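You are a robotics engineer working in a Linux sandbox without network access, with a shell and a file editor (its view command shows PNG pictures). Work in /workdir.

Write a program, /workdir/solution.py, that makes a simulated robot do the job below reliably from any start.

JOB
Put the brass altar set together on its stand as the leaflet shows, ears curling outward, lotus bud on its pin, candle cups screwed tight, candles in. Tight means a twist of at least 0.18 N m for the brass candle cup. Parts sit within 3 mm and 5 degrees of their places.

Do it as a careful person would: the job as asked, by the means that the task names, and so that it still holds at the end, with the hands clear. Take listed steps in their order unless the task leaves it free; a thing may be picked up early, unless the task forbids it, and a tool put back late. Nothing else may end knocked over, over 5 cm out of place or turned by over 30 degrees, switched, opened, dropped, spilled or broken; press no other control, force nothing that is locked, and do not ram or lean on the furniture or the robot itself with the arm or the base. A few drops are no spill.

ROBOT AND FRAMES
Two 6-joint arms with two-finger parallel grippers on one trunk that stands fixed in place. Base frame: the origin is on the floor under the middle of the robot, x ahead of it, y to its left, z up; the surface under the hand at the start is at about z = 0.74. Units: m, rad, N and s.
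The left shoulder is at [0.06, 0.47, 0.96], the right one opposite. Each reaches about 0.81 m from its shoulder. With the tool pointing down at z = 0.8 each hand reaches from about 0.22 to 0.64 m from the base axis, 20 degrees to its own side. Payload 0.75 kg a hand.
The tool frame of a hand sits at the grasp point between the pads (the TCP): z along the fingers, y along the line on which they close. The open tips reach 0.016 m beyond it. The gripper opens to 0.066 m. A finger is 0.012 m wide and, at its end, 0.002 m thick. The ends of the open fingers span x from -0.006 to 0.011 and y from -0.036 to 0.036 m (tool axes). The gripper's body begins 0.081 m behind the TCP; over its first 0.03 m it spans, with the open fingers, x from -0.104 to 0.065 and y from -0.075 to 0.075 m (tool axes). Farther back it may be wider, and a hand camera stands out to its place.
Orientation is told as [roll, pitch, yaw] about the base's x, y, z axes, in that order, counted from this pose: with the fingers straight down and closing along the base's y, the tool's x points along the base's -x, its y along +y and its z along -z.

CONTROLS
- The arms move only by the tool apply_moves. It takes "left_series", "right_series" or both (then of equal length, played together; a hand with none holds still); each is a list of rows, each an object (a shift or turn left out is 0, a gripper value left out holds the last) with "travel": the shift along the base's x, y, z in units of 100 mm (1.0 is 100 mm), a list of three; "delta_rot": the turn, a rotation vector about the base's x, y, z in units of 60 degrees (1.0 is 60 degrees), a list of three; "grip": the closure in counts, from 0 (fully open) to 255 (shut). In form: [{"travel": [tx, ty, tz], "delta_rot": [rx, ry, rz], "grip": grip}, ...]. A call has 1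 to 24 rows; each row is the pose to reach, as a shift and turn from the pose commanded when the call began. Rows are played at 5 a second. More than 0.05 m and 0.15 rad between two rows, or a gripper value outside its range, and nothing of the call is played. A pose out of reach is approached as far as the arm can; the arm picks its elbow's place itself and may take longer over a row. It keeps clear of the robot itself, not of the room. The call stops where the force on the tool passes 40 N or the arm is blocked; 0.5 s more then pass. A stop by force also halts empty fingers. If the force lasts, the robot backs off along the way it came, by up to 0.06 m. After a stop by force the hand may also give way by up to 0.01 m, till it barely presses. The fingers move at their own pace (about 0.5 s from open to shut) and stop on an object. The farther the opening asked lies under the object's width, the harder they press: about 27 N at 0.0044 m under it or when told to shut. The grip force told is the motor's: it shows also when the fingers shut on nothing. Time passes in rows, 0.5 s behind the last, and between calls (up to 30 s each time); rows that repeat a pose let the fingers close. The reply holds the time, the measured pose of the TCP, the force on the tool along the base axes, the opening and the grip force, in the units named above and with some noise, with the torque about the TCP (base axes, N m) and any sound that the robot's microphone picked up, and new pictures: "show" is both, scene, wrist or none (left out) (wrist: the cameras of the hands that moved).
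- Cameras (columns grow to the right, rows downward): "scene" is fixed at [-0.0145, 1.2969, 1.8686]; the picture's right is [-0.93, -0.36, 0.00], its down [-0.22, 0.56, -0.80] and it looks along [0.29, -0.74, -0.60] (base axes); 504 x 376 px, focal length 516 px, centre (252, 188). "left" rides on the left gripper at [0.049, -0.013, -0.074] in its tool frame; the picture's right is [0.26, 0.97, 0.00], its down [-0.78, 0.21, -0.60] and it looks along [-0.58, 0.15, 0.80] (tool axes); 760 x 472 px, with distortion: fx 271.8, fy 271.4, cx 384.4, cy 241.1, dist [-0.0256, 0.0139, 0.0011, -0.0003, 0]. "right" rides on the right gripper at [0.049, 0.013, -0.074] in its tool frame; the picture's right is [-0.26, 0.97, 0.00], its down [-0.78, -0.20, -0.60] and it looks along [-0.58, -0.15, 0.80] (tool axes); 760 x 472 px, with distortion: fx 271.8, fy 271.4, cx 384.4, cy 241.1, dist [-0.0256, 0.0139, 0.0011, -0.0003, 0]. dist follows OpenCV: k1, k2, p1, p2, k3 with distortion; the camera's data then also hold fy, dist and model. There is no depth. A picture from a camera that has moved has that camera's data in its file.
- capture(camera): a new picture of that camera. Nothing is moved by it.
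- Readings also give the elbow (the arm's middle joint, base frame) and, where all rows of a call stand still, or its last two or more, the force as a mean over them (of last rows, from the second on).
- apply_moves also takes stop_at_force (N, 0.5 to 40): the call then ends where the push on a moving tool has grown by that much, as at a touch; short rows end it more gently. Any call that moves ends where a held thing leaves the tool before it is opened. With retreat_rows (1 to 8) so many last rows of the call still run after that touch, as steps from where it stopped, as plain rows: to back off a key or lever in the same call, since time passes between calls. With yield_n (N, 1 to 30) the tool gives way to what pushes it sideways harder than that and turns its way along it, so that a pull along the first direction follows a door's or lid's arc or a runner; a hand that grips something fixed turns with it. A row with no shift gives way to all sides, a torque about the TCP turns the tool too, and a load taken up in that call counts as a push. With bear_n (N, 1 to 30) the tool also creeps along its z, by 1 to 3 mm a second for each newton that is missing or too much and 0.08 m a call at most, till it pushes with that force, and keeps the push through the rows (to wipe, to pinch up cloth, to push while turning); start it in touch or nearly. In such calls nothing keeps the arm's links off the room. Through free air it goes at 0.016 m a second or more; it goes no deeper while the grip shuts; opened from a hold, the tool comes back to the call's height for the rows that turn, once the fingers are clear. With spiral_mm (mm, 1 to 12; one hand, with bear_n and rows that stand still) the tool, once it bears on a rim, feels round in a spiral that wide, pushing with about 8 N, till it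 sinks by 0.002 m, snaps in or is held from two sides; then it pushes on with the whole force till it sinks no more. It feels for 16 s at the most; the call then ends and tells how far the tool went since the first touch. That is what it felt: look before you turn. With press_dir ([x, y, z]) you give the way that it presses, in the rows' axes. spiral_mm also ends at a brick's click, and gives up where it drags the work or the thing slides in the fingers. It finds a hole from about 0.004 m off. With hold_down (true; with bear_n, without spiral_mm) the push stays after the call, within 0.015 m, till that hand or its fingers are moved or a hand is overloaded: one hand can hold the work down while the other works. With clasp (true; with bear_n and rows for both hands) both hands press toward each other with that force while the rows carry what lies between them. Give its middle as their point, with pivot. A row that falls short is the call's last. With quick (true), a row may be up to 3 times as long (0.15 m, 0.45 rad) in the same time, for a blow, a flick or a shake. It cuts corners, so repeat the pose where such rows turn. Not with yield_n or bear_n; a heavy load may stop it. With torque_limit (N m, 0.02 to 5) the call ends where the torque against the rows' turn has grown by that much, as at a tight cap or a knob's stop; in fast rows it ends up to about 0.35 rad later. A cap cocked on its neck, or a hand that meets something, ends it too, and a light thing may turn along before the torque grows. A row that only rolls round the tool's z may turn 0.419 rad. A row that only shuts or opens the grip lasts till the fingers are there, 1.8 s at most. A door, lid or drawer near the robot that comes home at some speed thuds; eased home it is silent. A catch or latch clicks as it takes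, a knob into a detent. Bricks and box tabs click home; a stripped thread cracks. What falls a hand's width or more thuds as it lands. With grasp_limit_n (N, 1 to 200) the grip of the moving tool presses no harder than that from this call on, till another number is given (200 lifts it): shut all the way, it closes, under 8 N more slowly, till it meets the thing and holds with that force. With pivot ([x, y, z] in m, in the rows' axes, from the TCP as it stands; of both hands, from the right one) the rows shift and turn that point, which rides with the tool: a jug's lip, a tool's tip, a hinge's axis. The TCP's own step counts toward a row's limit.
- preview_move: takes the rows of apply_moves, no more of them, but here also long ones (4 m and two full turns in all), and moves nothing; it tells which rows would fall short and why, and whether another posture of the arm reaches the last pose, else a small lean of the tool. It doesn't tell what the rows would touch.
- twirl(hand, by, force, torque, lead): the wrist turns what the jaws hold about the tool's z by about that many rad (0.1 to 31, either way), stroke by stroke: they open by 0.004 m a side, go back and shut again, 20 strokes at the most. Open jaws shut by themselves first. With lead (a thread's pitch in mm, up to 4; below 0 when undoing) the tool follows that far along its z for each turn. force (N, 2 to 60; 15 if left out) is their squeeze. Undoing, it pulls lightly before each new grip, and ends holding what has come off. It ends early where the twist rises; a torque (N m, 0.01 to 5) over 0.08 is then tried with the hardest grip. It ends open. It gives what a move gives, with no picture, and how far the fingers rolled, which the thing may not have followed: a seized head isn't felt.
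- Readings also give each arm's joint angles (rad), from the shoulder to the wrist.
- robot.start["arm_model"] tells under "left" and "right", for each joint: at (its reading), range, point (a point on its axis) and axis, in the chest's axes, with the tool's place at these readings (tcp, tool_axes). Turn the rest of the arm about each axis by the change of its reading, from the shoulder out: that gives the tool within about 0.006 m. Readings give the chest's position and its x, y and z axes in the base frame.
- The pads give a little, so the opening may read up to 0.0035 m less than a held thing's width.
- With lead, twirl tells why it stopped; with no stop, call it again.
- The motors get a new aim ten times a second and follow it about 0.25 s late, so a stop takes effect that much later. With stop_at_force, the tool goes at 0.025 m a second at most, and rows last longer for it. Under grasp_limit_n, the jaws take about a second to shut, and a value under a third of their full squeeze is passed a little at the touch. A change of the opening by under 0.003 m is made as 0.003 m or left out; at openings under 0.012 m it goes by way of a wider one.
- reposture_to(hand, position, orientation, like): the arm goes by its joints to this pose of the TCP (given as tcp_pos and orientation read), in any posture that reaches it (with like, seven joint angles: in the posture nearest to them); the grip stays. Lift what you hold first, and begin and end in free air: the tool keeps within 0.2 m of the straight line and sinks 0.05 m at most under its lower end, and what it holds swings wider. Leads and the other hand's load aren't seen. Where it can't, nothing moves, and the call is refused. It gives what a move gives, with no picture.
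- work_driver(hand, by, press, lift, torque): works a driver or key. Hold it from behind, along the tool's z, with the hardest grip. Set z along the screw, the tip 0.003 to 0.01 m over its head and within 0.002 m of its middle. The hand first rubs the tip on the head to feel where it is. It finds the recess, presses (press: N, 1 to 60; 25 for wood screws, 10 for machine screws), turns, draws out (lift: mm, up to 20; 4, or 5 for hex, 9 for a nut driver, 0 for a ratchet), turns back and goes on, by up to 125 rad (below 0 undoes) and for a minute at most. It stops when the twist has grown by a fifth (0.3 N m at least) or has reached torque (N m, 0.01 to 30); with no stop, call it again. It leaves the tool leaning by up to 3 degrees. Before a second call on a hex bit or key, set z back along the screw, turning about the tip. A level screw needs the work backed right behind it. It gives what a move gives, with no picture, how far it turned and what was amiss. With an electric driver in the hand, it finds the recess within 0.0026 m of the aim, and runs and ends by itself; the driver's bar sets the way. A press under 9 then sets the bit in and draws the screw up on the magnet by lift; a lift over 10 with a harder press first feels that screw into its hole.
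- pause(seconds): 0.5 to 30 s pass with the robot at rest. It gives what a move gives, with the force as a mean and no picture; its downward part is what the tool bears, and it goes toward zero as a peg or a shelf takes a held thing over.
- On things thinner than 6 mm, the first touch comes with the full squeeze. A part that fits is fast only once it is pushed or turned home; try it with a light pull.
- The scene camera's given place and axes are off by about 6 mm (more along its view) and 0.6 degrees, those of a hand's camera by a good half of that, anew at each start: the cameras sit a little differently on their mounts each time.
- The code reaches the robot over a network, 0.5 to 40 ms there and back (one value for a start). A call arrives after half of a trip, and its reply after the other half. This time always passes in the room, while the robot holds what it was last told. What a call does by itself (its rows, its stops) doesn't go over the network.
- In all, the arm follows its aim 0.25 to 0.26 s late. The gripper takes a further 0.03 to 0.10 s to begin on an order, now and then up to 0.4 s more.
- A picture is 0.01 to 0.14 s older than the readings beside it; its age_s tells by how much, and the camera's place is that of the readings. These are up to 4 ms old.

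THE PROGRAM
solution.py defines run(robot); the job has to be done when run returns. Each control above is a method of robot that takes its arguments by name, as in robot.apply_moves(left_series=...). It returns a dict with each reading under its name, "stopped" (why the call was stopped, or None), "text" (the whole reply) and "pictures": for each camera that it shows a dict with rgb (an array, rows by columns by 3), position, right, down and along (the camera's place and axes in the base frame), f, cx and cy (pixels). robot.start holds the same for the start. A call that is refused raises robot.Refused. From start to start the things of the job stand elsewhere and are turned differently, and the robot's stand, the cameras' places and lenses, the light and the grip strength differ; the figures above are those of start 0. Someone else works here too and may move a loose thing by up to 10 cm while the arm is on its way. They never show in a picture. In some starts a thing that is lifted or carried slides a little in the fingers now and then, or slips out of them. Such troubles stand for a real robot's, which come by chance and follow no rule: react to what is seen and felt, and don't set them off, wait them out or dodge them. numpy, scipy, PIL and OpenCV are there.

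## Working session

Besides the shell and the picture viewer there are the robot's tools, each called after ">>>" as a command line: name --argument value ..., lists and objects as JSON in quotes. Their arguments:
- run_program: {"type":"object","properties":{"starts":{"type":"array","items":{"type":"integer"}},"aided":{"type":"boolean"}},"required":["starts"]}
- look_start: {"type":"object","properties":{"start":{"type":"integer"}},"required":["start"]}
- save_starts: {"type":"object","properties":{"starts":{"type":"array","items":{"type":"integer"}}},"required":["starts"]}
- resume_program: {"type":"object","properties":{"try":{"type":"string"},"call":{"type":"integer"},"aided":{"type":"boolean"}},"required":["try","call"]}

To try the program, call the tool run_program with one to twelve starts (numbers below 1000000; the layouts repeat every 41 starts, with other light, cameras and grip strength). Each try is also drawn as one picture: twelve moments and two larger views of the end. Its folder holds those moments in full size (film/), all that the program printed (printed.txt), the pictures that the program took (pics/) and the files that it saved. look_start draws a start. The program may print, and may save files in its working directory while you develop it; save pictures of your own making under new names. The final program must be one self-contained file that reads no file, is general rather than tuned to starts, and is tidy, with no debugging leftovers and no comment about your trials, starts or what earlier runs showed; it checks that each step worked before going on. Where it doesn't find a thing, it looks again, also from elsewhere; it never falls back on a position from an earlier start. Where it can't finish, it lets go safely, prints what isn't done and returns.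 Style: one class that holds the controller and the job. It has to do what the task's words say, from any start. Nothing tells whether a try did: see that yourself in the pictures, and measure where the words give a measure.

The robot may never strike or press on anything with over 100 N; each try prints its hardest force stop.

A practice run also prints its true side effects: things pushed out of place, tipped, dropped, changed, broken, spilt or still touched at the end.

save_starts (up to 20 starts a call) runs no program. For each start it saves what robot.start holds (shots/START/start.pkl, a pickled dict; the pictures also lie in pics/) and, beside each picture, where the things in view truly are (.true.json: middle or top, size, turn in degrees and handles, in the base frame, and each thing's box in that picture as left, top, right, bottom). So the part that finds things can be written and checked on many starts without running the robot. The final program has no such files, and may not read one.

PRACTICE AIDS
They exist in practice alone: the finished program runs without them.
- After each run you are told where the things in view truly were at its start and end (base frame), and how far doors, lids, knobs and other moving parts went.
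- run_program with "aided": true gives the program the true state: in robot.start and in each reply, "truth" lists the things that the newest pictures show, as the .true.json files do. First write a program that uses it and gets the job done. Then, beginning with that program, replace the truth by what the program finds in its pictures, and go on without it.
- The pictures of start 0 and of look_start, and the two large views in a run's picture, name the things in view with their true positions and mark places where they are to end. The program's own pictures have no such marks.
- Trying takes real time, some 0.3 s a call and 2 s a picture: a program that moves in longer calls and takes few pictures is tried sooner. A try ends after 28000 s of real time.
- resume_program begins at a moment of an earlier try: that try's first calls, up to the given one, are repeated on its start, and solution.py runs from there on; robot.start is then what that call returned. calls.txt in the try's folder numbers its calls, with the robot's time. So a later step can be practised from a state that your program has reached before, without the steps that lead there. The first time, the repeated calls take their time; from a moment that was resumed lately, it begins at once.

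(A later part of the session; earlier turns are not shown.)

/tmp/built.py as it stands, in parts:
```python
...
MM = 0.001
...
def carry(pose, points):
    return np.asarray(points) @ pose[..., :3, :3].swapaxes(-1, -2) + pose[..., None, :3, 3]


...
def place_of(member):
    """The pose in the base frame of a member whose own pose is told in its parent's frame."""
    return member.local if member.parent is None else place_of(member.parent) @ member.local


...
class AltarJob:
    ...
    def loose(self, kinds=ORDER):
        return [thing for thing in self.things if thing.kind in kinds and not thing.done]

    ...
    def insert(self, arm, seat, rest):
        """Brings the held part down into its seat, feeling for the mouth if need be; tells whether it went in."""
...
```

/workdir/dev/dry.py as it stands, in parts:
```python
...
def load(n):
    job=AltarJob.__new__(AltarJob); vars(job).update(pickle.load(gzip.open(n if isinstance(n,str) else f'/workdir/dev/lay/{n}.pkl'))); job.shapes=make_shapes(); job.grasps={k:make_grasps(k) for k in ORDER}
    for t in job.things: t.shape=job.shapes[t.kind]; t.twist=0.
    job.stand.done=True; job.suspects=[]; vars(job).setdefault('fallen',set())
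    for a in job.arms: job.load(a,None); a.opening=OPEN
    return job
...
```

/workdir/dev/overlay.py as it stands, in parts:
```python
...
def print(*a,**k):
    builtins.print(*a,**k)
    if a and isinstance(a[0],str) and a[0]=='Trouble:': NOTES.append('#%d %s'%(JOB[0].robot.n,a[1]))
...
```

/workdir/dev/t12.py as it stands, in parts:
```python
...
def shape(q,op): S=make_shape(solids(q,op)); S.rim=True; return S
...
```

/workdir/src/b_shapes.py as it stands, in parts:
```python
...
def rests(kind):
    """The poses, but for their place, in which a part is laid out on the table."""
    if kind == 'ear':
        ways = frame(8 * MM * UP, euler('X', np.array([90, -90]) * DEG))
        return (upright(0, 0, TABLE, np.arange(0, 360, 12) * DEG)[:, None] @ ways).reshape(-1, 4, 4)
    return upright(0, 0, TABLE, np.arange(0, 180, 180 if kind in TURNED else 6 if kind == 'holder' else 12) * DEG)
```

```bash
cd /workdir && cat dev/overlay.py dev/lib.py dev/dry.py dev/e12.py dev/e18.py dev/e13.py dev/ctx.sh
```

```text
import pickle,time,os,traceback
np.set_printoptions(suppress=True,precision=1,linewidth=200)
K6=np.array([1e3]*3+[57.3]*3)
class Logged:
    def __init__(s,robot,first=0):
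        s.r=robot; s.start=robot.start; s.Refused=robot.Refused; s.log=[]; s.n=first-1; s.note('start',{},robot.start)
    def note(s,name,kw,o):
        s.n+=1; o['n']=s.n
        d={k:v for k,v in o.items() if k!='pictures'}; d['pictures']={h:{k:v for k,v in p.items() if k!='rgb'} for h,p in o.get('pictures',{}).items()}
        s.log.append((name,kw,d))
        if o.get('stopped') or 'out of reach' in o.get('text',''): print('   !! #%d'%s.n,o.get('stopped'),[l for l in o['text'].split('\n') if 'reach' in l])
        for l in o.get('text','').split('\n'):
            if 'sound' in l.lower() or 'heard' in l.lower(): print('   ~~ #%d'%s.n,l)
    def __getattr__(s,name):
        def f(**kw):
            try: o=getattr(s.r,name)(**kw)
            except s.Refused as e: s.n+=1; print('   !! refused',e); raise
            s.note(name,kw,o); return o
        return f
    def save(s): pickle.dump(s.log,open('log.pkl','wb'))
def state_of(job):
    d={k:v for k,v in vars(job).items() if k not in('robot','shapes','grasps','reply','views')}
    return d
class Dev(AltarJob):
    verbose=True
    def checkpoint(s,tag=''):
        n=s.robot.n; os.makedirs('ck',exist_ok=True); import gzip
        pickle.dump(state_of(s),gzip.open('ck/%d.pkl'%n,'wb',1)); print('CK #%d t=%.0f rss %d'%(n,s.reply['t'],__import__('resource').getrusage(0).ru_maxrss/1e3),tag)
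    def truth_near(s,thing):
        c=carry(place_of(thing),thing.shape.middle[None])[0]
        T=[t for t in s.reply.get('truth',[]) if thing.kind in t['name'] and not(thing.kind=='candle' and 'cup' in t['name'])]
        if not T: return ''
        t=min(T,key=lambda t:norm(t['centre']-c)); return 'true %s z%s tilt %s yaw %s'%(np.array(t['centre'][:2])*1e3,np.array(t.get('foot_top_z',0))*1e3-740,t.get('tilt'),t.get('yaw'))
    def observe(s,view,thing,*a,**k):
        before=thing.local; f=AltarJob.observe(s,view,thing,*a,**k); s.seen.append((thing,f,before)); return f
    def snap(s,arm):
        s.seen=[]; v=AltarJob.snap(s,arm); s.last=v; return v
    def look(s,arm,target,*a,**k):
        r=AltarJob.look(s,arm,target,*a,**k); T=place_of(target)
        s.looks.append(Record(n=s.robot.n,side=arm.side,pose=s.last.pose,tool=arm.local,opening=arm.opening,things=[(t.kind,place_of(t)) for t in s.things],target=s.things.index(target) if target in s.things else -1))
        f=[f for t,f,b in s.seen if t is target][-1]; st=[f for t,f,b in s.seen if t is s.stand]
        bad=' '.join('%s:%.2f'%(t.kind,f.support) for t,f,b in s.seen if f.count>30 and not f.taken and t is not target)
        print('  look #%d %s sup %.2f n%d sur %.1f step %s | stand %s | at %s lean %.1f'%(s.robot.n,target.kind,f.support,f.count,f.surprise,f.step*K6,'%.2f %.1f'%(st[0].support,st[0].surprise) if st else '',(T[:3,3]-TABLE*UP)*1e3,np.degrees(np.arccos(min(1,T[2,2])))),s.truth_near(target),('bad '+bad) if bad else '')
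        return r
    def glide(s,arm,goal,*a,**k):
        r=AltarJob.glide(s,arm,goal,*a,**k)
        if s.verbose: print('    glide #%d z %.1f err %s F %s'%(s.robot.n,goal[2,3]*1e3-740,gap(arm.local,goal)*K6,np.array(s.reply[arm.side+'_contact_force'])),'lags',*['%.2f/%.2f'%tuple(x) for x in np.degrees(arm.lags[1:3])])
        return r
    def swing(s,arm,q):
        q0=arm.q
        try: r=AltarJob.swing(s,arm,q)
        except s.robot.Refused: print('   from',np.degrees(q0),'to',np.degrees(q)); raise
        if s.verbose: print('    swing #%d %s q %s miss %s'%(s.robot.n,arm.side,np.degrees(q).round().astype(int),np.degrees(q-arm.q)))
        return r
    def grip(s,arm,*a,**k):
        r=AltarJob.grip(s,arm,*a,**k); print('    grip #%d open %.1f force %.1f'%(s.robot.n,arm.opening*1e3,s.reply[arm.side+'_finger_force'])); return r
    def wind(s,st,a0,angle,**k):
        r=AltarJob.wind(s,st,a0,angle,**k); arm=st.arm
        if arm.opening<.03: print('    wind #%d to %.0f twist %.2f err %s F %s'%(s.robot.n,np.degrees(angle),r,gap(arm.local,upright(*place_of(st.cup)[:3,3],angle)@st.hold)*K6,np.array(s.reply[arm.side+'_contact_force'])))
        return r
    def best_stroke(s,cup):
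        st=AltarJob.best_stroke(s,cup); print('STROKE',st.arm.side,'half %.0f tilt %.0f cost %.1f'%(np.degrees(st.half),np.degrees(np.arccos(-st.hold[2,2])),st.cost)); return st
    def step(s):
        s.checkpoint(); return AltarJob.step(s)
    def survey(s):
        t=time.process_time(); AltarJob.survey(s); print('SURVEY %d cpu %.0f:'%(s.surveys,time.process_time()-t),' '.join('%s(%.0f,%.0f)'%(t.kind,*place_of(t)[:2,3]*1e3) for t in s.things if not t.done))
    def pick(s,m):
        T=m.path[2]; print('PICK %s %s at %s cost %.1f tilt %.0f head %.0f -> %s %s'%(m.thing.kind,m.arm.side,place_of(m.thing)[:2,3]*1e3,m.cost,np.degrees(np.arccos(-T[2,2])),np.degrees(np.arctan2(T[1,2],T[0,2])),'seat' if m.seat.final else 'relay',place_of(m.seat)[:2,3]*1e3))
        return AltarJob.pick(s,m)
    def push(s,m):
        print('PUSH',m.thing.kind,m.arm.side,place_of(m.thing)[:3,3]*1e3,gap(m.path[5],m.path[2])[:3]*1e3,m.cost); NOTES.append('push '+m.thing.kind); return AltarJob.push(s,m)
def begin(robot,resume=None):
    if resume:
        import gzip
        tag,n=resume; job=Dev.__new__(Dev); vars(job).update(pickle.load(gzip.open('/workdir/runs/%s/ck/%d.pkl'%(tag,n))))
        job.robot=Logged(robot,n); job.shapes=make_shapes(); job.grasps={k:make_grasps(k) for k in ORDER}; job.seen=[]; job.looks=[]
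        for t in job.things: t.shape=job.shapes[t.kind]; vars(t).setdefault('twist',0.0)
        if not hasattr(job,'surveys'):
            job.surveys=1
            for a in job.arms: a.lags=np.zeros((6,2)); a.lag_spread=LAG_DOUBT[:, None] ** 2 * np.eye(2)
        vars(job).setdefault('fallen',set()); job.suspects=[]; job.stand.done=True; job.read(robot.start)
    else:
        Dev.seen=[]; job=Dev(Logged(robot)); job.looks=[]; job.seen=[]
    return job
_state_of=state_of
def state_of(job): return {k:v for k,v in _state_of(job).items() if k not in('seen','looks','last')}
def finish(job):
    job.robot.save(); pickle.dump(job.looks,open('looks.pkl','wb'))
WANT=dict(bell=(135,791),vase=(135,828),pan=(135,858),neck=(135,878),cup=(135,907),candle=(135,937.5),pot=(0,807),ear=(61.5,846),lid=(0,862),bud=(0,895))
def verdict(job):
    T={}
    for cam in('scene','left','right'):
        for t in job.robot.capture(camera=cam).get('truth',[]): T[tuple(t['centre'])]=t
    T=list(T.values()); kind=lambda t:next((k for k in ORDER if k in t['name']),None)
    B=[np.array(t['centre'])*1e3 for t in T if kind(t)=='bell']
    if len(B)<2: return print('VERDICT no truth',len(T))
    c=(B[0]+B[1])/2; u=(B[0]-B[1])/norm(B[0]-B[1]); out=[]; n=0; worst=(0,0)
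    for t in T:
        k=kind(t)
        if k is None or 'holder' in t['name'] or 'block' in t['name']: continue
        p=np.array(t['centre'])*1e3; a=(p-c)@u; e=norm(c+u*np.sign(a)*WANT[k][0]+UP*(WANT[k][1]-c[2])-p); n+=1
        dy=abs((t['yaw']-np.degrees(np.arctan2(u[1],u[0]))+90)%180-90) if k in('pot','ear','lid') else 0
        if e>2.6 or t['tilt']>4 or dy>4: out.append('%s off %.1f tilt %d yaw %.0f'%(k,e,t['tilt'],dy))
        else: worst=(max(worst[0],e),max(worst[1],t['tilt'],dy))
    print('VERDICT %d seen, worst %.1f mm %.0f deg, twists %s'%(n,*worst,['%.2f'%t.twist for t in job.mounted('cup')]),'BAD(%d) '%len(out)+'; '.join(out[:3]) if out else 'OK')
import builtins
NOTES=[]
def print(*a,**k):
    builtins.print(*a,**k)
    if a and isinstance(a[0],str) and a[0]=='Trouble:': NOTES.append('#%d %s'%(JOB[0].robot.n,a[1]))
JOB=[]
def play_out(job,work):
    JOB.append(job)
    try: work()
    except Exception: traceback.print_exc(file=__import__('sys').stdout); NOTES.append(traceback.format_exc()[-300:])
    print('\n'*1800,end=''); print('; '.join(NOTES)[:600]); verdict(job); finish(job)
import pickle,time,glob,sys,os
from mont import mont
def load_src():
    return ''.join(open(f).read() for f in sorted(glob.glob('/workdir/src/[a-z]_*.py')))
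open('/tmp/built.py','w').write(load_src())
exec(compile(load_src(),'/tmp/built.py','exec'))
np.set_printoptions(suppress=True,precision=2,linewidth=190)
def run_dir(tag): return '/workdir/runs/'+tag
def load_log(tag):
    d=run_dir(tag); L=pickle.load(open(d+'/log.pkl','rb'))
    F={h:iter(sorted(glob.glob(f'{d}/pics/*_{h}.png'),key=lambda f:int(os.path.basename(f).split('_')[0]))) for h in('left','right','scene')}
    for name,kw,o in L:
        for h,p in o['pictures'].items(): p['file']=next(F[h],None)
    return L
def with_rgb(o):
    for p in o['pictures'].values():
        if 'rgb' not in p: p['rgb']=cv2.imread(p['file'])[:,:,::-1].copy()
    return o
def draw(view,items,k=1,roi=None,img=None,flip=True):
    im=cv2.resize((view.rgb if img is None else img)[:,:,::-1].copy(),None,fx=k,fy=k,interpolation=cv2.INTER_CUBIC)
    for i,(S,T,*c) in enumerate(items):
        o=outline(view,S,T,[x[:2] for x in items[:i]+items[i+1:]],spacing=3/k**.5)
        for u,v in (o.spots+.5)*k-.5: cv2.circle(im,(int(round(u)),int(round(v))),0 if k<3 else 1,c[0] if c else (255,0,255),-1)
    if roi is not None:
        x0,y0,x1,y1=[int(a*k) for a in roi]; P=2000; im=cv2.copyMakeBorder(im,P,P,P,P,cv2.BORDER_CONSTANT)[y0+P:y1+P,x0+P:x1+P]
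    return np.ascontiguousarray(im[::-1,::-1] if flip else im)
def label(im,t): cv2.putText(im,str(t),(4,16),0,.55,(0,255,255),2); return im
def save(ims,nc,name='a'): cv2.imwrite(f'/workdir/dev/v/{name}.png',mont(list(ims),nc))
class Fake:
    def __init__(s,start): s.start=start
def survey_views(tag):
    L=load_log(tag); job=AltarJob(Fake(with_rgb(L[0][2]))); views=[]; truth={}
    for n,kw,o in L:
        job.read(with_rgb(o))
        for a in job.arms:
            if a.side in o['pictures']: views.append(job.take_view(a))
        for t in o.get('truth',[]): truth[tuple(t['centre'])]=t
    return job,views,list(truth.values())
TAGS=['012_start%d'%i for i in(0,1,2,4,8,10,22,36)]
NM=dict(bell='bell',vase='vase',pan='pan',neck='neck',cup='cup',bud='bud',pot='pot',lid='lid',ear='ear',candle='altar candle')
def middle(t):
    c=carry(place_of(t),t.shape.corners); return (c.min(0)+c.max(0))/2 if t.kind!='ear' else carry(place_of(t),t.shape.middle[None])[0]
def compare(job,truth):
    P=[]
    for t in truth:
        k=[k for k,v in NM.items() if v in t['name']]
        c=[x for x in job.things if k and x.kind==k[0]]
        if k: 
            if not c: print('   MISSING',t); continue
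            x=min(c,key=lambda x:norm(middle(x)-t['centre'])); P.append((k[0],middle(x)[:2],np.array(t['centre'][:2])))
    A=np.array([p[1] for p in P]); B=np.array([p[2] for p in P]); ok=np.array([p[0]!='ear' for p in P])&(norm(A-B,axis=1)<.02)
    a,b=A[ok].mean(0),B[ok].mean(0); u,v=A[ok]-a,B[ok]-b; th=np.arctan2((u[:,0]*v[:,1]-u[:,1]*v[:,0]).sum(),(u*v).sum()); sc=(norm(v)/norm(u))
    e=((A-a)@euler('Z',th)[:2,:2].T*sc+b-B)*1e3
    print('   shift',(a-b)*1e3,'turn %.2f scale %.4f'%(np.degrees(th),sc),' '.join('%s%.1f'%(p[0][:2],x) for p,x in zip(P,norm(e,axis=1))))
"""dry.py [layouts]: planner dry runs"""
from lib import *
import gzip
from multiprocessing import Pool
def load(n):
    job=AltarJob.__new__(AltarJob); vars(job).update(pickle.load(gzip.open(n if isinstance(n,str) else f'/workdir/dev/lay/{n}.pkl'))); job.shapes=make_shapes(); job.grasps={k:make_grasps(k) for k in ORDER}
    for t in job.things: t.shape=job.shapes[t.kind]; t.twist=0.
    job.stand.done=True; job.suspects=[]; vars(job).setdefault('fallen',set())
    for a in job.arms: job.load(a,None); a.opening=OPEN
    return job
def describe(m):
    T=m.path[2]; return '%s%s%s %.1f'%(m.thing.kind[:3],m.arm.side[0].upper(),'' if m.seat.final else '>' if m.seat.parent is None else '>H',m.cost)
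def mount(job,thing,seat): job.restate(thing,place_of(seat),doubt(1),seat.parent); thing.done=seat.final; thing.seat=seat
def dry(job,until=None,quiet=4):
    out=[]
    for m in filter(None,map(job.early_move,[t for t in job.things if t.kind in ORDER and not t.done])): out.append('early '+describe(m)); mount(job,m.thing,m.seat)
    for kind in ORDER:
        if kind==until: break
        for _ in range(7):
            if not job.seats(kind): break
            try: m=job.next_move(kind)
            except RuntimeError as e:
                m=Record(thing=[t for t in job.things if t.kind==kind and not t.done][0],seat=job.seats(kind)[0]); out.append('FAIL %s%s'%(kind,(place_of(m.thing)[:2,3]-job.stand.local[:2,3]).round(3)))
            else:
                if m.cost>quiet or not m.seat.final: out.append(describe(m))
            mount(job,m.thing,m.seat)
            if kind=='cup' and m.thing.done:
                s=job.best_stroke(m.thing)
                if s.cost>7: out.append('stroke %.0f h%.0f'%(s.cost,np.degrees(s.half)))
    return out
def one(n):
    job=load(n); t=time.time(); o=dry(job); return '%d %s %ds: '%(n,job.stand.local[:2,3],time.time()-t)+' | '.join(o)
LAY=sorted(int(os.path.basename(f)[:-4]) for f in glob.glob('/workdir/dev/lay/*.pkl'))
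if __name__=='__main__':
    for r in Pool(2).imap(one,[int(a) for a in sys.argv[1:]] or LAY): print(r,flush=True)
def run(robot):
    job=begin(robot,('025_start1',929))
    try:
        while job.step(): pass
        job.park(job.arms)
    except Exception: traceback.print_exc(file=__import__('sys').stdout)
    finish(job)
class Drop(Dev):
    def put(s,arm,seat):
        t=arm.held
        if seat.final and t.kind in s.drop:
            s.drop.remove(t.kind); c,p=s.release_path(arm,seat); way=s.route(arm,joints_for(arm,p[5],joints_for(arm,p[2])))
            Q=np.vstack([np.linspace(a,b,12) for a,b in zip([arm.q,*way],way)]); z=true_pose(arm,Q)[:,2,3]; i=np.argmax(z>min(.84,z.max()-.01))
            s.travel(arm,Q[i]); print('FORCED DROP',t.kind,place_of(t)[:3,3]*1e3); s.play(arm,np.linspace(arm.aim,arm.aim+np.array([0,0,0,0,-25,20])*DEG,5)[1:],grip=0); s.robot.pause(seconds=2); s.grip(arm,0)
            raise RuntimeError('forced drop of '+t.kind)
        return Dev.put(s,arm,seat)
def run(robot):
    job=begin(robot); job.__class__=Drop; rng=np.random.default_rng(int(abs(robot.start['left_tcp_pos'][0])*1e5))
    job.drop=list(rng.choice(['bell','vase','pan','neck','cup'],2,replace=False))+list(rng.choice(['pot','ear','lid','bud','candle'],2,replace=False)); print(job.drop)
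    play_out(job,job.assemble)
def run(robot):
    job=begin(robot); play_out(job,job.assemble)
#!/bin/bash
# ctx.sh TAG CALL before after
f=/workdir/runs/$1/printed.txt; n=$(grep -n -m1 "#$2 " $f | cut -d: -f1); sed -n "$((n-${3:-10})),$((n+${4:-2}))p" $f | sed -e 's/ lags .*//' -e 's/  */ /g' -e 's/\[ /[/g' -e 's/ \]/]/g' | cut -c1-${W:-200}
```

```bash
cd /workdir && grep -n "TOUR\|^PATIENCE\|^STEPS\|LEVELS" src/*.py | head; grep -n "SURVEY\|^CK\|Trouble\|PUSH\|FORCED" runs/042_start71/printed.txt | tail -40 | cut -c1-170; ls runs/042_start71; df -h . | tail -1
```

```text
src/c_vision.py:252:GRID, LEVELS = 2.5 * MM, TABLE + np.arange(7, 62, 6) * MM
src/c_vision.py:278:    """The likeliest middles of a thing of some size, from the occupancy at each of the LEVELS."""
src/c_vision.py:282:    return [GROUND[i, j] + LEVELS[k] * UP for k, i, j in peaks[np.argsort(-answer[tuple(peaks.T)])]]
src/d_grasps.py:20:TOUR = (  # the left tool's place, tilt, inward heading and roll for each picture of the table; mirrored for the right
src/f_find.py:150:        middles = [middle for middle in blobs(np.array([occupancy(views, level) for level in LEVELS]), size)
src/i_work.py:40:        for x, y, z, tilt, heading, roll in TOUR:
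205:SURVEY 2 cpu 68: holder(264,-320) pot(256,158) lid(294,-5) ear(369,-277) ear(272,-388) candle(259,-282) candle(254,-239) pan(422,-440) pan(376,346) vase(378,-343) cup
206:CK #236 t=307 rss 579 
262:CK #290 t=387 rss 579 
326:CK #350 t=444 rss 579 
347:FORCED DROP pan [ 453.7 -380.2  820.7]
349:Trouble: forced drop of pan
394:SURVEY 3 cpu 57: holder(264,-320) pot(256,158) lid(294,-5) ear(369,-278) ear(272,-388) candle(259,-283) candle(254,-239) pan(376,346) cup(453,450) cup(249,364) bud(31
395:CK #438 t=575 rss 583 
440:CK #481 t=642 rss 583 
487:CK #526 t=687 rss 583 
531:CK #568 t=733 rss 583 
577:CK #612 t=779 rss 583 
616:CK #649 t=820 rss 583 
699:CK #744 t=988 rss 583 
740:CK #783 t=1031 rss 583 
834:CK #889 t=1214 rss 583 
875:CK #928 t=1256 rss 583 
918:CK #970 t=1304 rss 583 
965:CK #1035 t=1373 rss 583 
991:FORCED DROP lid [279.4  -7.  795. ]
993:Trouble: forced drop of lid
1021:SURVEY 4 cpu 14: holder(264,-321) candle(260,-283) candle(255,-239) bud(309,-120)
1022:CK #1107 t=1451 rss 599 
1041:FORCED DROP bud [338.7 -99.5 822.7]
1043:Trouble: forced drop of bud
1087:SURVEY 5 cpu 61: holder(264,-321) candle(260,-283) candle(255,-239) bud(353,14)
1088:CK #1192 t=1592 rss 608 
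1133:Trouble: the bud is not where it was left
1162:SURVEY 6 cpu 47: holder(264,-320) candle(260,-282) candle(255,-239)
1163:CK #1281 t=1701 rss 608 
1164:Trouble: the next bud does not show
1191:SURVEY 7 cpu 56: holder(264,-320) candle(260,-283) candle(255,-239)
1192:CK #1325 t=1774 rss 608 
1193:Trouble: the next bud does not show
1218:SURVEY 8 cpu 52: holder(264,-320) candle(260,-283) candle(255,-239)
1219:CK #1367 t=1847 rss 610 
1220:Trouble: the next bud does not show
1246:SURVEY 9 cpu 50: holder(264,-320) candle(260,-282) candle(255,-239)
1247:CK #1410 t=1919 rss 610 
1248:Trouble: the next bud does not show
calls.txt
ck
film
film.png
log.pkl
looks.pkl
pics
printed.txt
solution.py
/dev/vda        252G  7.9G   74G  10% /
```

```bash
cd /workdir && grep -n "SURVEY\|^CK\|Trouble\|PUSH\|FORCED" runs/042_start70/printed.txt | sed -n '/FORCED DROP ear/,$p' | head -40 | cut -c1-190; cat src/d_grasps.py
```

```text
892:FORCED DROP ear [ 481.6 -320.9  840.7]
895:Trouble: forced drop of ear
941:SURVEY 4 cpu 108: holder(366,-398) lid(314,104) ear(335,-459) candle(383,-364) candle(403,-325) bud(354,-161) ear(530,-335)
942:CK #1020 t=1399 rss 618 
991:CK #1078 t=1497 rss 618 
1032:CK #1118 t=1561 rss 618 
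1033:PUSH ear right [ 530.2 -335.4  750.2] [ 27.5 -47.6   0. ] 20.016644329313625
1099:SURVEY 5 cpu 120: holder(366,-400) lid(314,104) candle(383,-366) candle(403,-327) bud(354,-161) ear(531,-343)
1100:CK #1205 t=1717 rss 623 
1101:PUSH ear right [ 531.2 -343.4  750.3] [ 27.5 -47.6   0. ] 20.009044010832255
1161:SURVEY 6 cpu 124: holder(366,-400) lid(314,104) candle(383,-366) candle(403,-327) bud(354,-161) ear(531,-343)
1162:CK #1286 t=1866 rss 626 
1163:PUSH ear right [ 531.4 -343.3  750.3] [ 27.5 -47.6   0. ] 20.009192226815582
1219:SURVEY 7 cpu 111: holder(366,-400) lid(314,104) candle(384,-366) candle(403,-327) bud(354,-161) ear(538,-361)
1220:CK #1363 t=2008 rss 628 
1221:PUSH ear right [ 537.8 -361.1  750.4] [ 23.  -19.3   0. ] 20.0373443491119
1275:SURVEY 8 cpu 112: holder(366,-400) lid(314,104) candle(383,-366) candle(403,-327) bud(354,-161) ear(538,-362)
1276:CK #1438 t=2150 rss 638 
1277:PUSH ear right [ 537.8 -362.4  750.3] [ 23.  -19.3   0. ] 20.016132555624072
1332:SURVEY 9 cpu 120: holder(366,-400) lid(314,104) candle(383,-366) candle(403,-327) bud(354,-161) ear(537,-363)
1333:CK #1514 t=2291 rss 639 
1334:PUSH ear right [ 537.1 -363.1  750.4] [27.5 47.6  0. ] 20.031989443919073
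1388:SURVEY 10 cpu 92: holder(366,-400) lid(314,104) candle(384,-366) candle(403,-327) bud(354,-161) ear(537,-363)
1389:CK #1589 t=2431 rss 641 
1390:PUSH ear right [ 536.9 -362.8  750.3] [15. 26.  0.] 20.03397794726774
1444:SURVEY 11 cpu 97: holder(366,-400) lid(314,104) candle(384,-366) candle(403,-327) bud(354,-161) ear(537,-356)
1445:CK #1664 t=2572 rss 641 
1446:PUSH ear right [ 537.4 -355.8  750.2] [ 42.1 -35.4   0. ] 20.011210388843974
1504:SURVEY 12 cpu 90: holder(367,-400) lid(314,104) candle(384,-366) candle(404,-327) bud(354,-161) ear(574,-374)
1505:CK #1743 t=2716 rss 651 
1506:PUSH ear right [ 573.7 -373.7  749.8] [ -5.2 -29.5   0. ] 20.023022142767243
1562:SURVEY 13 cpu 96: holder(367,-400) lid(314,104) candle(384,-366) candle(404,-327) bud(354,-161) ear(574,-374)
1563:CK #1820 t=2857 rss 654 
1564:PUSH ear right [ 574.1 -374.4  750.2] [-15.  26.   0.] 20.01856688342481
1623:SURVEY 14 cpu 113: holder(366,-400) lid(314,104) candle(384,-366) candle(403,-327) bud(354,-161) ear(569,-373)
1624:CK #1900 t=3003 rss 658 
1625:PUSH ear right [ 568.8 -373.4  750. ] [-5.2 29.5  0. ] 20.0063241799337
1686:SURVEY 15 cpu 90: holder(367,-400) lid(314,104) candle(384,-366) candle(404,-327) bud(354,-161) ear(562,-349)
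1687:CK #1982 t=3152 rss 660 
1688:PUSH ear right [ 562.2 -349.   749.6] [ 15. -26.   0.] 20.015487022557544


# ---------------------------------------------------------------- grasps and the room that a hand needs

ORDER = ('bell', 'vase', 'pan', 'neck', 'cup', 'pot', 'ear', 'lid', 'bud', 'candle')
STACK = {'bell': 36, 'vase': 66, 'pan': 111, 'neck': 126, 'cup': 154}
MOUNTS = {  # what a part sits on, its places along that, its height over it, and how deep it goes in (mm)
    **{kind: ('stand', (-ROD_SPAN, ROD_SPAN), height, ROD_TOP - height) for kind, height in STACK.items()},
    'pot': ('stand', (0,), 30, 8.8), 'ear': ('pot', (-SOCKET_SPAN, SOCKET_SPAN), SOCKET_TOP, EAR_PEG),
    'lid': ('pot', (0,), 67, 7), 'bud': ('lid', (0,), 39.4, 10.6), 'candle': ('cup', (0,), 16, 18)}
WEIGHTS = dict(zip(ORDER, (2.9, 1.9, 1.9, 0.6, 1.1, 5.3, 0.7, 2.5, 0.9, 0.1)))
ROUND_GRIPS = {  # heights on a part's axis at which the pads take it, the best first, and its width (mm)
    'bell': ((5, 28), 46), 'vase': ((25, 31, 42), 34), 'pan': ((13,), 58), 'neck': ((12.5, 20), 24),
    'cup': ((14, 24), 31), 'bud': ((16, 21), 27), 'candle': ((42,), 13), 'lid': ((35,), 22)}
BACK_OFF, LIFT, HOVER, BERTH, PUSH_OPENING = np.array([55, 45, 20, 31, 6]) * MM
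ROUTE_STEPS = np.array([1.5, 1.5, 2, 4, 4, 8]) * DEG
FULL_SQUEEZE, WAX_SQUEEZE = 200, 14
UNFIT, RELAY_COST, TIGHT, OPEN, PATIENCE, STEPS = 100.0, 7.0, 0.18, 0.066, 5, 40
PARK = np.array([0, -15, 100, 0, 75, 0]) * DEG
TOUR = (  # the left tool's place, tilt, inward heading and roll for each picture of the table; mirrored for the right
    (0.37, 0.17, 1, -20, -20, -10), (0.33, 0.24, 1, -15, 30, 0), (0.39, 0.28, 1, -25, 40, -10),
    (0.35, 0.21, 1, -25, 80, -10), (0.48, 0.27, 1, -20, 70, 10), (0.48, 0.25, 1, -25, 90, -30),
    (0.44, 0.40, 1, -15, 60, -30), (0.40, 0.28, 1.02, 25, 55, 0))
PAD, PAD_END = np.array([2, 0, 9.5]), np.array([2, 0, 12])
STEP_UNITS = np.repeat([MM, DEG], 3)
IN_HAND = np.array([1.5, 0.6, 1.5, 1, 3, 1.5]) * STEP_UNITS
CREEP = np.array([0.5, 0.2, 0.5, 0.3, 1.5, 0.3]) * STEP_UNITS
SLIDE = np.array([5, 1, 5, 4, 14, 4]) * STEP_UNITS
SPIRAL = np.array([0.65 * MM * k ** 0.5 * euler('Z', 3.14 * k ** 0.5)[:, 0] for k in range(1, 67)]).reshape(-1, 3, 3)


def count_of(kind):
    return 1 if kind in ('holder', 'pot', 'lid', 'bud') else 2


def mounts(kind):
    """The poses that parts of a kind have on what they sit on."""
    _, places, height, _ = MOUNTS[kind]
    return [upright(x * MM, 0, height * MM, np.pi * (x < 0)) for x in places]


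def pad_grasp(point, closing, approach, pad=PAD):
    """The tool pose that lays a point of the pads, given in mm, on a point of a part."""
    axes = np.c_[np.cross(closing, approach), closing, approach]
    return frame((point - axes @ pad) * MM, axes)


def tip_depth(tilt):
    """How far, in mm, the tips of tilted fingers reach below the middle of the pads."""
    return 5.8 * np.cos(tilt) + 5.1 * abs(np.sin(tilt))


def make_grasps(kind):
    """Tool poses in the part's frame, with the part's width and a dislike for each."""
    grasps = []
    if kind in ROUND_GRIPS:
        heights, width = ROUND_GRIPS[kind]
        ways = [(tilt * DEG, height, PAD, ((tilt - 40) * DEG) ** 2 + 2 * rank) for rank, height in enumerate(heights)
                for tilt in [0, 12, 22, 30, 37, 44, 51, 58] + [68, 78] * (kind == 'candle')]
        ways += [(tilt * DEG, heights[0], PAD_END if kind == 'candle' else PAD, 3.5)
                 for tilt in (range(-90, 91, 15) if kind == 'lid' else np.arange(-180, 180, 7.5))]
        for (tilt, height, pad, dislike), heading in itertools.product(ways, range(0, 180, 15 if kind == 'lid' else 180)):
            _, closing, approach = pointing(tilt, heading * DEG).T
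            height = max(height, 3.5 + 30 * (kind == 'lid') + tip_depth(tilt))
            if kind == 'pan' and abs(tilt) > np.pi / 2:
                height = 13 - tip_depth(np.pi - tilt)
            grasps.append((pad_grasp(height * UP, closing, approach, pad), width, dislike))
        if kind in ('vase', 'neck', 'cup', 'bud'):
            length = TURNED[kind][0][-1][-1][1]
            grasps += [(pad_grasp(length / 2 * UP, side * UP, np.array([1, 0, 0])), length, 5) for side in (-1, 1)]
    elif kind == 'pot':
        for tilt in np.arange(-40, 41, 10) * DEG:
            _, closing, approach = pointing(tilt, 0).T
            grasps.append((pad_grasp(np.array([0, 0, 57]), closing, approach, PAD_END), 55, tilt ** 2))
        for tilt, side in itertools.product(np.arange(0, 41, 10) * DEG, (-1, 1)):
            _, closing, approach = pointing(tilt, side * np.pi / 2).T
            point = np.array([46.6, side * 10 * np.sin(tilt), 55 + 7 * np.sin(tilt)])
            grasps.append((pad_grasp(point, closing, approach, PAD_END), 21, 2.5))
    else:
        normal, along, side = euler('Y', 23 * DEG)[:, 0], euler('Y', 23 * DEG)[:, 2], np.array([0, 1, 0])
        for sign, angle in itertools.product((-1, 1), np.arange(-105, 106, 15) * DEG):
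            approach = np.sin(angle) * side - np.cos(angle) * along
            inset = np.sign(angle) * 4.5 * abs(np.sin(2 * angle))
            if abs(angle) > 40 * DEG:
                pose = pad_grasp(np.array([4.8, -inset, 18.1]), sign * normal, approach)
                grasps.append((pose, 11, 0.3 + (abs(angle) < 50 * DEG)))
            if abs(angle) < 70 * DEG:
                pose = pad_grasp(np.array([4.8, 0, 18.1]), sign * side, pointing(angle, 0)[:, 2])
                curl_hides_peg = pose[0, 0] > 0
                grasps.append((pose, 16, 0.3 * angle ** 2 + 2 * curl_hides_peg))
    poses, widths, dislikes = map(np.array, zip(*grasps))
    yaws = np.arange(0, 360, 7.5 if kind in TURNED else 360 if kind == 'ear' else 180) * DEG
    return Record(poses=poses, widths=widths * MM, dislikes=dislikes, turns=upright(0, 0, 0, yaws))


def hand_spheres():
    """Spheres that fill the shut hand: centres, radii, and the side to which each moves as the hand opens."""
    spheres = []
    for z, side in itertools.product((14.5, 10, 5, 0, -7, -15, -25, -37, -51, -68), (-1, 1)):
        radius = min(1.2 + 0.17 * (15 - z), 10)
        low, high = max(-4 - 0.34 * (15 - z), -27) + radius, min(9 + 0.22 * (15 - z), 25) - radius
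        spheres += [(x, side * (radius + 0.099 * (15 - z)), z, radius, side) for x in np.linspace(low, high, 3)]
    spheres += [(0, y, -98, 24, 0) for y in (-56, -28, 0, 28, 56)]
    spheres += [(x, y, z, radius, 0) for y in (-12, 12)
                for x, z, radius in ((48, -92, 24), (24, -100, 24), (-40, -112, 25), (-80, -113, 28))]
    spheres += [(0, 0, z, 45, 0) for z in (-135, -170, -205)]
    spheres = np.array(spheres, float)
    return Record(centres=spheres[:, :3] * MM, radii=spheres[:, 3] * MM, sides=spheres[:, 4])


HAND = hand_spheres()


def hand_centres(tools, openings):
    return carry(tools, HAND.centres + np.multiply.outer(np.multiply.outer(openings, HAND.sides), [0, 0.5, 0]))


def arm_spheres(arm, q, openings):
    """Centres and radii of spheres on the hand and the forearm."""
    tools = true_pose(arm, q)
    wrist = tools[..., :3, 3] - arm.hand * tools[..., :3, 2]
    fore = euler('ZY', q[..., 0], q[..., 1] + q[..., 2])[..., 2]
    forearm = wrist[..., None, :] - fore[..., None, :] * np.array([0.05, 0.1, 0.16])[:, None]
    return np.concatenate([hand_centres(tools, openings), forearm], -2), np.r_[HAND.radii, [0.04] * 3]


def clearances(centres, radii, obstacles, far=0.03):
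    """For each obstacle, the least distance of each set of spheres from it, up to `far`."""
    gaps = []
    for shape, pose in obstacles:
        points = (centres - pose[:3, 3]) @ pose[:3, :3]
        low, high = shape.corners.min(0), shape.corners.max(0)
        near = (abs(points - (low + high) / 2) < (high - low) / 2 + radii[:, None] + far).all(-1)
        distance = np.full(near.shape, np.inf)
        distance[near] = distance_to(shape, points[near])
        gaps.append(np.minimum((distance - radii).min(-1), far))
    return np.array(gaps)


def strain(arm, q, weight):
    """How awkward joint paths (paths, waypoints, joints) are for straight moves; UNFIT where they can't be done."""
    bend, pitch = q[..., 2] - arm.crank, abs(q[..., 4])
    margin = np.minimum(q - arm.limits[0], arm.limits[1] - q).min(-1)
    unfit = ((bend < 16 * DEG) | (bend > 150 * DEG) | (pitch < 12 * DEG) | (margin < 0)).any(-1)
    unfit |= (abs(np.diff(q[..., 3::2], axis=-2)) > 55 * DEG).any((-2, -1))
    cost = (np.maximum(50 * DEG - bend, 0) / (25 * DEG)) ** 2 + (np.maximum(bend - 120 * DEG, 0) / (20 * DEG)) ** 2
    cost += (np.maximum(30 * DEG - pitch, 0) / (14 * DEG)) ** 2 + 0.1 * (q[..., 3] ** 2 + q[..., 5] ** 2)
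    cost += (np.maximum(8 * DEG - margin, 0) / (7 * DEG)) ** 2
    return np.where(unfit, UNFIT, cost.max(-1) + np.interp(overload(arm, q, weight).max(-1), (-0.4, 0.2, 3), (0, 1.5, 4)))


def handling_path(tools, away, shift):
    """The waypoints of a grasp, a release or a push: along `away` while empty, along `shift` with the part."""
    empty = [shifted(tools, share * BACK_OFF * away) for share in (1, 0.45, 0)]
    return np.stack(empty + [shifted(tools, share * shift) for share in (0.3, 0.65, 1)], -3)


def stations(arm, goal):
    """Joint readings that a way to `goal` may lead through: over and beside the straight way, or easing the shoulder."""
    shares = np.array([0, 1, 0.5] + [0.25, 0.5, 0.75] * bool(arm.held))[:, None]
    line = arm.q + shares * (goal - arm.q)
    poses = true_pose(arm, line[:3])
    poses, ends = np.concatenate([poses, nudged(poses[0], shares[3:] * gap(poses[1], poses[0]))]), poses[:2, 2, 3]
    shifts = np.array([(x, y, z) for x, y in ((0, 0), (0.1, 0), (-0.1, 0), (0, 0.1), (0, -0.1))
                       for z in (*ends, 0.87, 0.94, 1.01, 1.08) if z >= ends.min()])
    q = joints_for(arm, shifted(poses, shifts[:, None] - poses[:, :3, 3] * UP), line).reshape(-1, 6)
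    if overload(arm, arm.q, arm.weight) > 0:
        eased = arm.q + lattice((15, 15), (0, 1), (30, 10), (0, 1), (90, 18), (0, 1)) * DEG
        eased = eased[(eased[:, 2] < arm.q[2]) & ((overload(arm, eased, arm.weight) < 0) | (eased[:, 4] == arm.q[4]))]
        q = np.vstack([q, eased])
    return q[((q > arm.limits[0] + 3 * DEG) & (q < arm.limits[1])).all(1) & (q[:, 2] > arm.crank + 8 * DEG)]


def open_for(width):
    return np.minimum(width + 16 * MM, OPEN)
```

```bash
cd /workdir/dev && cat lk.py; W=190 ./ctx.sh 042_start70 1118 0 16; sed -n '/^def make_ear/,/^def /p;/^def rests/,/^def poises/p' ../src/b_shapes.py; cat > /tmp/t1.py <<'E'
import sys; sys.path.insert(0,'/workdir/dev')
from dry import *
for n in (1118,1205,1514,1743,1982):
    job=load('/workdir/runs/042_start70/ck/%d.pkl'%n)
    e=job.loose(['ear'])[0]; print(place_of(e)[2,:3], place_of(e)[:3,3]*1e3, carry(place_of(e),e.shape.corners)[:,2].min(), carry(place_of(e),e.shape.corners)[:,2].max(), carry(place_of(e),np.array([[4.8,0,18.1]])*MM))
print(rests('ear')[0])
E
python /tmp/t1.py
```

```text
"""lk.py TAG [k=zoom] [r=half size px] [c=cols] [raw] n1 n2 ...: crops of looks with the model drawn"""
from lib import *
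def looks(tag): return {l.n:l for l in pickle.load(open(run_dir(tag)+'/looks.pkl','rb'))}
def view_of(L,l):
    o=with_rgb([o for n,kw,o in L if o['n']==l.n][0]); v=make_view(o['pictures'][l.side]); v.pose=l.pose; return v
if __name__=='__main__':
    tag=sys.argv[1]; opt=dict(k=3,r=70,c=3); opt.update({a.split('=')[0]:float(a.split('=')[1]) for a in sys.argv[2:] if '=' in a}); ns=[int(a) for a in sys.argv[2:] if a.isdigit()]
    L=load_log(tag); K=looks(tag); S=make_shapes(); ims=[]
    for n in ns:
        l=K[n]; v=view_of(L,l); kind,T=l.things[l.target]; u,w=project(v,carry(T,S[kind].middle[None])+opt.get('dz',0)*MM*UP)[0]; r=opt['r']
        roi=(u-r,w-r,u+r,w+r) if r else None
        if 'raw' in sys.argv or 'both' in sys.argv: ims.append(label(draw(v,[],opt['k'],roi,flip=False),n))
        if 'raw' not in sys.argv: ims.append(label(draw(v,[(S[k],T) for k,T in l.things],opt['k'],roi,flip=False),n))
    save(ims,int(opt['c']))
 look #1118 ear sup 0.69 n101 sur 0.6 step [-0.2 0.3 -0.5 -1.4 0.4 0.2] | stand 0.67 1.3 | at [481.1 5.9 91.6] lean 1.1 true [481. 21.] z[76. 136.] tilt 3 yaw 89.0 
CK #1118 t=1561 rss 618 
PUSH ear right [530.2 -335.4 750.2] [27.5 -47.6 0.] 20.016644329313625
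 swing #1119 left q [-57 36 79 -32 -21 -11] miss [0. -0.1 0.1 0. -0.1 0.1]
 swing #1120 left q [-45 26 67 15 22 -46] miss [-0.2 -0. 0.2 -0.2 -0.4 -0.1]
 swing #1121 left q [-30 12 78 10 40 -31] miss [-0.2 -0.1 0.1 -0.2 0.4 0.2]
 swing #1122 left q [-15 -1 89 5 58 -15] miss [0.2 0.1 -0.1 -0. -0.1 -0.4]
 swing #1123 left q [0 -15 100 0 75 0] miss [0.2 -0. -0. -0. 0. 0.3]
 swing #1124 right q [9 10 93 2 65 3] miss [-0.1 0.1 -0.1 -0. 0.2 -0.1]
 swing #1125 right q [17 35 85 4 55 4] miss [0. 0.1 0. 0. -0.2 -0.]
 grip #1126 open 6.7 force 0.1
 glide #1127 z 81.4 err [-0.7 -0.7 -2.1 -0.1 -0.1 0.1] F [4.5 1.8 -1.5]
 look #1128 ear sup 0.64 n111 sur 0.9 step [0.2 1.1 0.4 0. -0.2 0.] | stand 0.68 1.4 | at [530.3 -334.3 10.3] lean 117.6 true [548. -335.] z[-16. 42.] tilt 117 yaw -5.0 
 glide #1129 z 51.4 err [-0.5 -2.1 -1.8 -0.3 0.1 0.1] F [-3.4 -1.5 1.3]
 look #1130 ear sup 0.60 n114 sur 0.3 step [-0.2 0. 0.2 0. -0.1 -0.1] | stand 0.70 0.4 | at [530.2 -334.3 10.4] lean 117.6 true [548. -335.] z[-16. 42.] tilt 117 yaw -5.0 
 glide #1131 z 34.2 err [0.4 -0.2 0.3 0.4 0.1 -0.1] F [-4.2 -1.8 1.1]
 glide #1132 z 26.8 err [-0.2 -1. -2.4 -0.1 0.3 0.] F [-3. -2.2 0.9]
def rests(kind):
    """The poses, but for their place, in which a part is laid out on the table."""
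    if kind == 'ear':
        ways = frame(8 * MM * UP, euler('X', np.array([90, -90]) * DEG))
        return (upright(0, 0, TABLE, np.arange(0, 360, 12) * DEG)[:, None] @ ways).reshape(-1, 4, 4)
    return upright(0, 0, TABLE, np.arange(0, 180, 180 if kind in TURNED else 6 if kind == 'holder' else 12) * DEG)
[ 0.89 -0.   -0.46] [ 530.24 -335.37  750.15] 0.7414023245824215 0.7600317211946451 [[ 0.55 -0.34  0.75]]
[ 0.89 -0.01 -0.46] [ 531.17 -343.41  750.27] 0.7414997382540516 0.7602436603005817 [[ 0.55 -0.34  0.75]]
[ 0.89  0.01 -0.46] [ 537.11 -363.15  750.36] 0.7415634326450506 0.7602888877970062 [[ 0.55 -0.36  0.75]]
[ 0.89 -0.01 -0.46] [ 573.74 -373.73  749.82] 0.7410509073776853 0.759890448194253 [[ 0.57 -0.36  0.75]]
[ 0.89 -0.01 -0.46] [ 562.24 -348.95  749.6 ] 0.7408392800901502 0.7597637060515233 [[ 0.56 -0.33  0.75]]
[[ 1.    0.    0.    0.  ]
 [ 0.    0.   -1.    0.  ]
 [ 0.    1.    0.    0.75]
 [ 0.    0.    0.    1.  ]]
```

```bash
cd /workdir && cat src/b_shapes.py
```

```text
# ---------------------------------------------------------------- shapes of the parts (mm, origin under the middle)

TURNED = {  # convex pieces as (radius, height) outlines, and the radii of the circles on the top face
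    'bell': ([[(22.2, 0), (23.1, 8.8), (18, 17.4), (9.5, 24.9)], [(9.5, 24.9), (10.6, 26.3), (11, 30)]], [3.4]),
    'vase': ([[(11.7, 0), (11.8, 3.1), (9.7, 4.9)],
              [(9.7, 4.9), (15.2, 14.8), (17.4, 21.6), (17.1, 28.7), (14.8, 33), (7, 39.5)],
              [(7, 39.5), (10.4, 42.4), (11, 45)]], [3.4]),
    'pan': ([[(15.4, 0), (22.4, 2.5), (26.2, 5), (28.2, 6.6), (28.9, 15)]], [26.8, 9, 3.4]),
    'neck': ([[(10.3, 0), (10.4, 3.1), (7.6, 5.3)], [(7.6, 5.3), (11.8, 8), (11.7, 15.9), (7.1, 19.7)],
              [(7.1, 19.7), (10.4, 20.9), (10.5, 24)]], [3.4]),
    'cup': ([[(10.6, 0), (12.8, 5.8)], [(12.8, 5.8), (13.6, 7.5), (13.3, 28)],
             [(13.3, 28), (15.5, 31.2), (15.2, 34)]], [8.2]),
    'bud': ([[(10.5, 0), (10.7, 1.8), (9.1, 4.3)],
             [(9.1, 4.3), (12.4, 9), (14.2, 15.8), (12.8, 24), (6, 32.2), (1.4, 37)]], []),
    'candle': ([[(6.5, 0), (6.5, 57.4), (3, 63)]], []),
}
ROD_SPAN, ROD_TOP, FOOT_TOP, PLATE_TOP, THREAD = 135, 161, 36, 38.8, 4
SOCKET_SPAN, SOCKET_TOP, POT_TOP, EAR_PEG = 48.6, 62, 74, 14.5
SLOTS, CANDLE_HOLES, CANDLE_SEAT, HOLDER_TOP = (4, 68), (-38, -82), 4, 20
LEAFLET_SPAN, BORE_MOUTH = 210, 4.5
THREADED = ('bell', 'vase', 'pan', 'neck')
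EAR_OUTER = [(-5.3, 0), (-3.6, 11.6), (2.5, 23.6), (12, 32.9), (22, 38.9)]
EAR_INNER = [(5.4, 0), (7.4, 12.1), (12.6, 23.8), (18.5, 29.3), (23.8, 34.5)]
SIGNS = list(itertools.product((-1, 1), repeat=2))


def ring(radius, z, x=0, y=0, count=28):
    angles = np.arange(count) * 2 * np.pi / count
    return np.c_[x + radius * np.cos(angles), y + radius * np.sin(angles), np.full(count, float(z))]


def lathe(outline, x=0, y=0, count=28):
    return np.vstack([ring(radius, z, x, y, count) for radius, z in outline])


def oblong(a, b, z, x=0, y=0):
    return np.array([[x - a, y - b, z], [x + a, y - b, z], [x + a, y + b, z], [x - a, y + b, z]], float)


def block(levels, x=0, y=0):
    """A stack of oblongs, each (half length, half width, height) and, if its corners are cut, by how much."""
    return np.vstack([oblong(a - i, b - j, z, x, y) for a, b, z, *cut in levels
                      for i, j in ([(0, *cut), (*cut, 0)] if cut else [(0, 0)])])


def prism(points, half_width):
    return np.array([[x, y, z] for x, z in points for y in (-half_width, half_width)], float)


def make_shape(solids, marks=(), rim_only=False):
    """Edges, faces and bounding primitives of a union of convex solids, with flat loops drawn on it."""
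    solids = [np.asarray(solid, float) * MM for solid in solids]
    hulls = [ConvexHull(solid) for solid in solids]
    planes = [hull.equations[np.unique(hull.equations.round(5), axis=0, return_index=True)[1]] for hull in hulls]
    ends, normals = [], []
    for solid, hull in zip(solids, hulls):
        face, corner = np.nonzero(hull.neighbors > np.arange(len(hull.neighbors))[:, None])
        pairs = solid[hull.simplices[face[:, None], (corner[:, None] + [1, 2]) % 3]]
        sides = hull.equations[np.c_[face, hull.neighbors[face, corner]], :3]
        probes = pairs.mean(1, keepdims=True) + (0.4 * sides - 0.3 * sides[:, ::-1]) * MM
        buried = np.any([(probes @ plane[:, :3].T + plane[:, 3]).max(-1) < 0 for plane in planes], (0, 2))
        keep = ((sides[:, 0] * sides[:, 1]).sum(1) < 0.9999) & ~buried
        ends.append(pairs[keep])
        normals.append(sides[keep])
    sharp = [(sides[:, 0] * sides[:, 1]).sum(1) < 0.65 for sides in normals]
    for loop in marks:
        ends.append(np.stack([loop, np.roll(loop, -1, 0)], 1) * MM)
        normals.append(np.tile(UP if loop[0, 2] else -UP, (len(loop), 2, 1)))
        sharp.append(np.ones(len(loop), bool))
    low, high = np.array([s.min(0) for s in solids]), np.array([s.max(0) for s in solids])
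    centres, halves, middle = (low + high) / 2, (high - low) / 2, (low.min(0) + high.max(0)) / 2
    turned = [norm((s - c)[:, :2], axis=1).max() < 1.01 * h[:2].min() for s, c, h in zip(solids, centres, halves)]
    corners = np.vstack(solids)
    return Record(solids=solids, corners=corners, planes=np.vstack(planes),
                  first=np.cumsum([0] + [len(p) for p in planes[:-1]]), ends=np.vstack(ends),
                  normals=np.vstack(normals), sharp=np.concatenate(sharp), rim_only=rim_only,
                  centres=centres, halves=halves, rounding=halves[:, 0] * turned,
                  middle=middle, radius=norm(corners - middle, axis=1).max())


def make_shapes():
    shapes = {}
    for kind, (pieces, circles) in TURNED.items():
        marks = [ring(radius, pieces[-1][-1][1]) for radius in circles] + [ring(BORE_MOUTH, 0)] * (kind in THREADED)
        shapes[kind] = make_shape([lathe(piece, count=36) for piece in pieces], marks)
    rods = (-ROD_SPAN, ROD_SPAN)
    shapes['stand'] = make_shape(
        [block([(183.8 - inset, 63.9 - inset, z, 1.5)
                for inset, z in ((0.9, 7.7), (0, 9.7), (0, 22.2), (0.4, 23.7), (1.5, 24.8), (3, 25.2))]),
         block([(50.7, 38, 25.2), (50.7, 38, 28.5)]), block([(46, 32, 28.5), (46, 32, PLATE_TOP)])]
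        + [lathe([(34, 25.2), (34, 29.7), (26.2, FOOT_TOP)], x, count=40) for x in rods]
        + [lathe([(2.9, FOOT_TOP), (2.9, ROD_TOP)], x, count=16) for x in rods],
        [ring(5.6, PLATE_TOP, 28 * i, 16 * j, 16) for i, j in SIGNS])
    shapes['holder'] = make_shape([block([(100, 22, 0), (100, 22, 20)])], [oblong(4.3, 6.3, 20, x) for x in SLOTS])
    shapes['pot'] = make_shape(
        [block([(40, 26, 47), (40, 26, POT_TOP)]), block([(35.2, 22, 25.8, 3.6), (41.5, 28, 37.6, 5.8), (42, 27.9, 48.1, 5.8)])]
        + [block([(41, 0.7, 71), (41, 0.7, 73.8)], 0, 26.5 * i) for i in (-1, 1)]
        + [block([(9.8, 10.7, 45), (9.8, 10.7, SOCKET_TOP)], 47 * i) for i in (-1, 1)]
        + [lathe(piece, 28 * i, 16 * j, 12) for i, j in SIGNS
           for piece in ([(3.6, 0), (4.4, 9.6)], [(4.4, 9.6), (6.6, 21.5), (7.3, 25.8)])],
        [oblong(36.1, 21.7, POT_TOP)] + [oblong(4.5, 6.4, SOCKET_TOP, SOCKET_SPAN * i) for i in (-1, 1)])
    shapes['lid'] = make_shape(
        [block([(35.2, 19.8, 0), (35.2, 19.8, 6.5)]),
         block([(39.5, 26.6, 6, 5.2), (39.5, 26.6, 11.1, 5.2), (33.8, 21.3, 20, 4.5), (22.4, 14.5, 27, 5.3), (9.5, 9.5, 30.4, 2)]),
         lathe([(10.7, 27), (10.7, 39.4)]), lathe([(2.6, 39.4), (2.6, 48.5), (2, 50.3)], count=12)])
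    shapes['ear'] = make_shape(
        [block([(3, 4.9, -EAR_PEG), (3.8, 6, -11.9), (3.8, 6, 0)]), prism(ring(4.8, 0, 25.9, 38.4, 16)[:, :2], 8)]
        + [prism(EAR_OUTER[i:i + 2] + EAR_INNER[i:i + 2], 7.7) for i in range(4)])
    return shapes


def finger_solids(opening):
    """Blade, heel and root of both fingers in tool axes; their inner faces close in toward the tips."""
    def slab(points):
        return np.array([[x, opening / MM / 2 + 0.099 * (15 - z) + side * thick, z]
                         for x, z, thick in points for side in (0, 1)])
    blade = slab([(-2.6, 15.3, 1.8), (7.1, 15.3, 1.8), (16.1, -30.5, 17.6), (19.5, -44, 19.7), (-26.9, -51.6, 20)])
    heel = slab([(x, z, 19.7) for x, z, _ in ring(9.6, 0, 16.5, -50, 16)])
    root = slab([(-26.9, -51.6, 19.7), (16.9, -51.6, 19.7), (16.9, -81, 21), (-22.4, -81, 21)])
    return [solid * [1, side, 1] for solid in (blade, heel, root) for side in (1, -1)]


def distance_to(shape, points):
    """Distance of points, given in the shape's axes, from the boxes and cylinders round its pieces."""
    beyond = abs(points[..., None, :] - shape.centres) - shape.halves
    flat = np.maximum(beyond[..., :2] + shape.rounding[:, None], 0)
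    side = np.hypot(flat[..., 0], flat[..., 1]) - shape.rounding
    return np.hypot(np.maximum(side, 0), np.maximum(beyond[..., 2], 0)).min(-1)


def poises(kind, shape):
    """The poses, but for their place, in which a part that is let go lies on its side or drops back onto its foot."""
    tilts = {'bell': (30, 50, 120), 'pan': (35, 60, 78, 90), 'lid': (40,), 'pot': (15, 90)}.get(kind, (90,))
    axes = np.concatenate([euler('ZX', np.arange(0, 360, 45) * DEG, tilt * DEG) for tilt in tilts])
    return frame((TABLE - (axes[:, 2] @ shape.corners.T).min(1, keepdims=True)) * UP - axes @ shape.middle * (1 - UP), axes)


def rests(kind):
    """The poses, but for their place, in which a part is laid out on the table."""
    if kind == 'ear':
        ways = frame(8 * MM * UP, euler('X', np.array([90, -90]) * DEG))
        return (upright(0, 0, TABLE, np.arange(0, 360, 12) * DEG)[:, None] @ ways).reshape(-1, 4, 4)
    return upright(0, 0, TABLE, np.arange(0, 180, 180 if kind in TURNED else 6 if kind == 'holder' else 12) * DEG)
```

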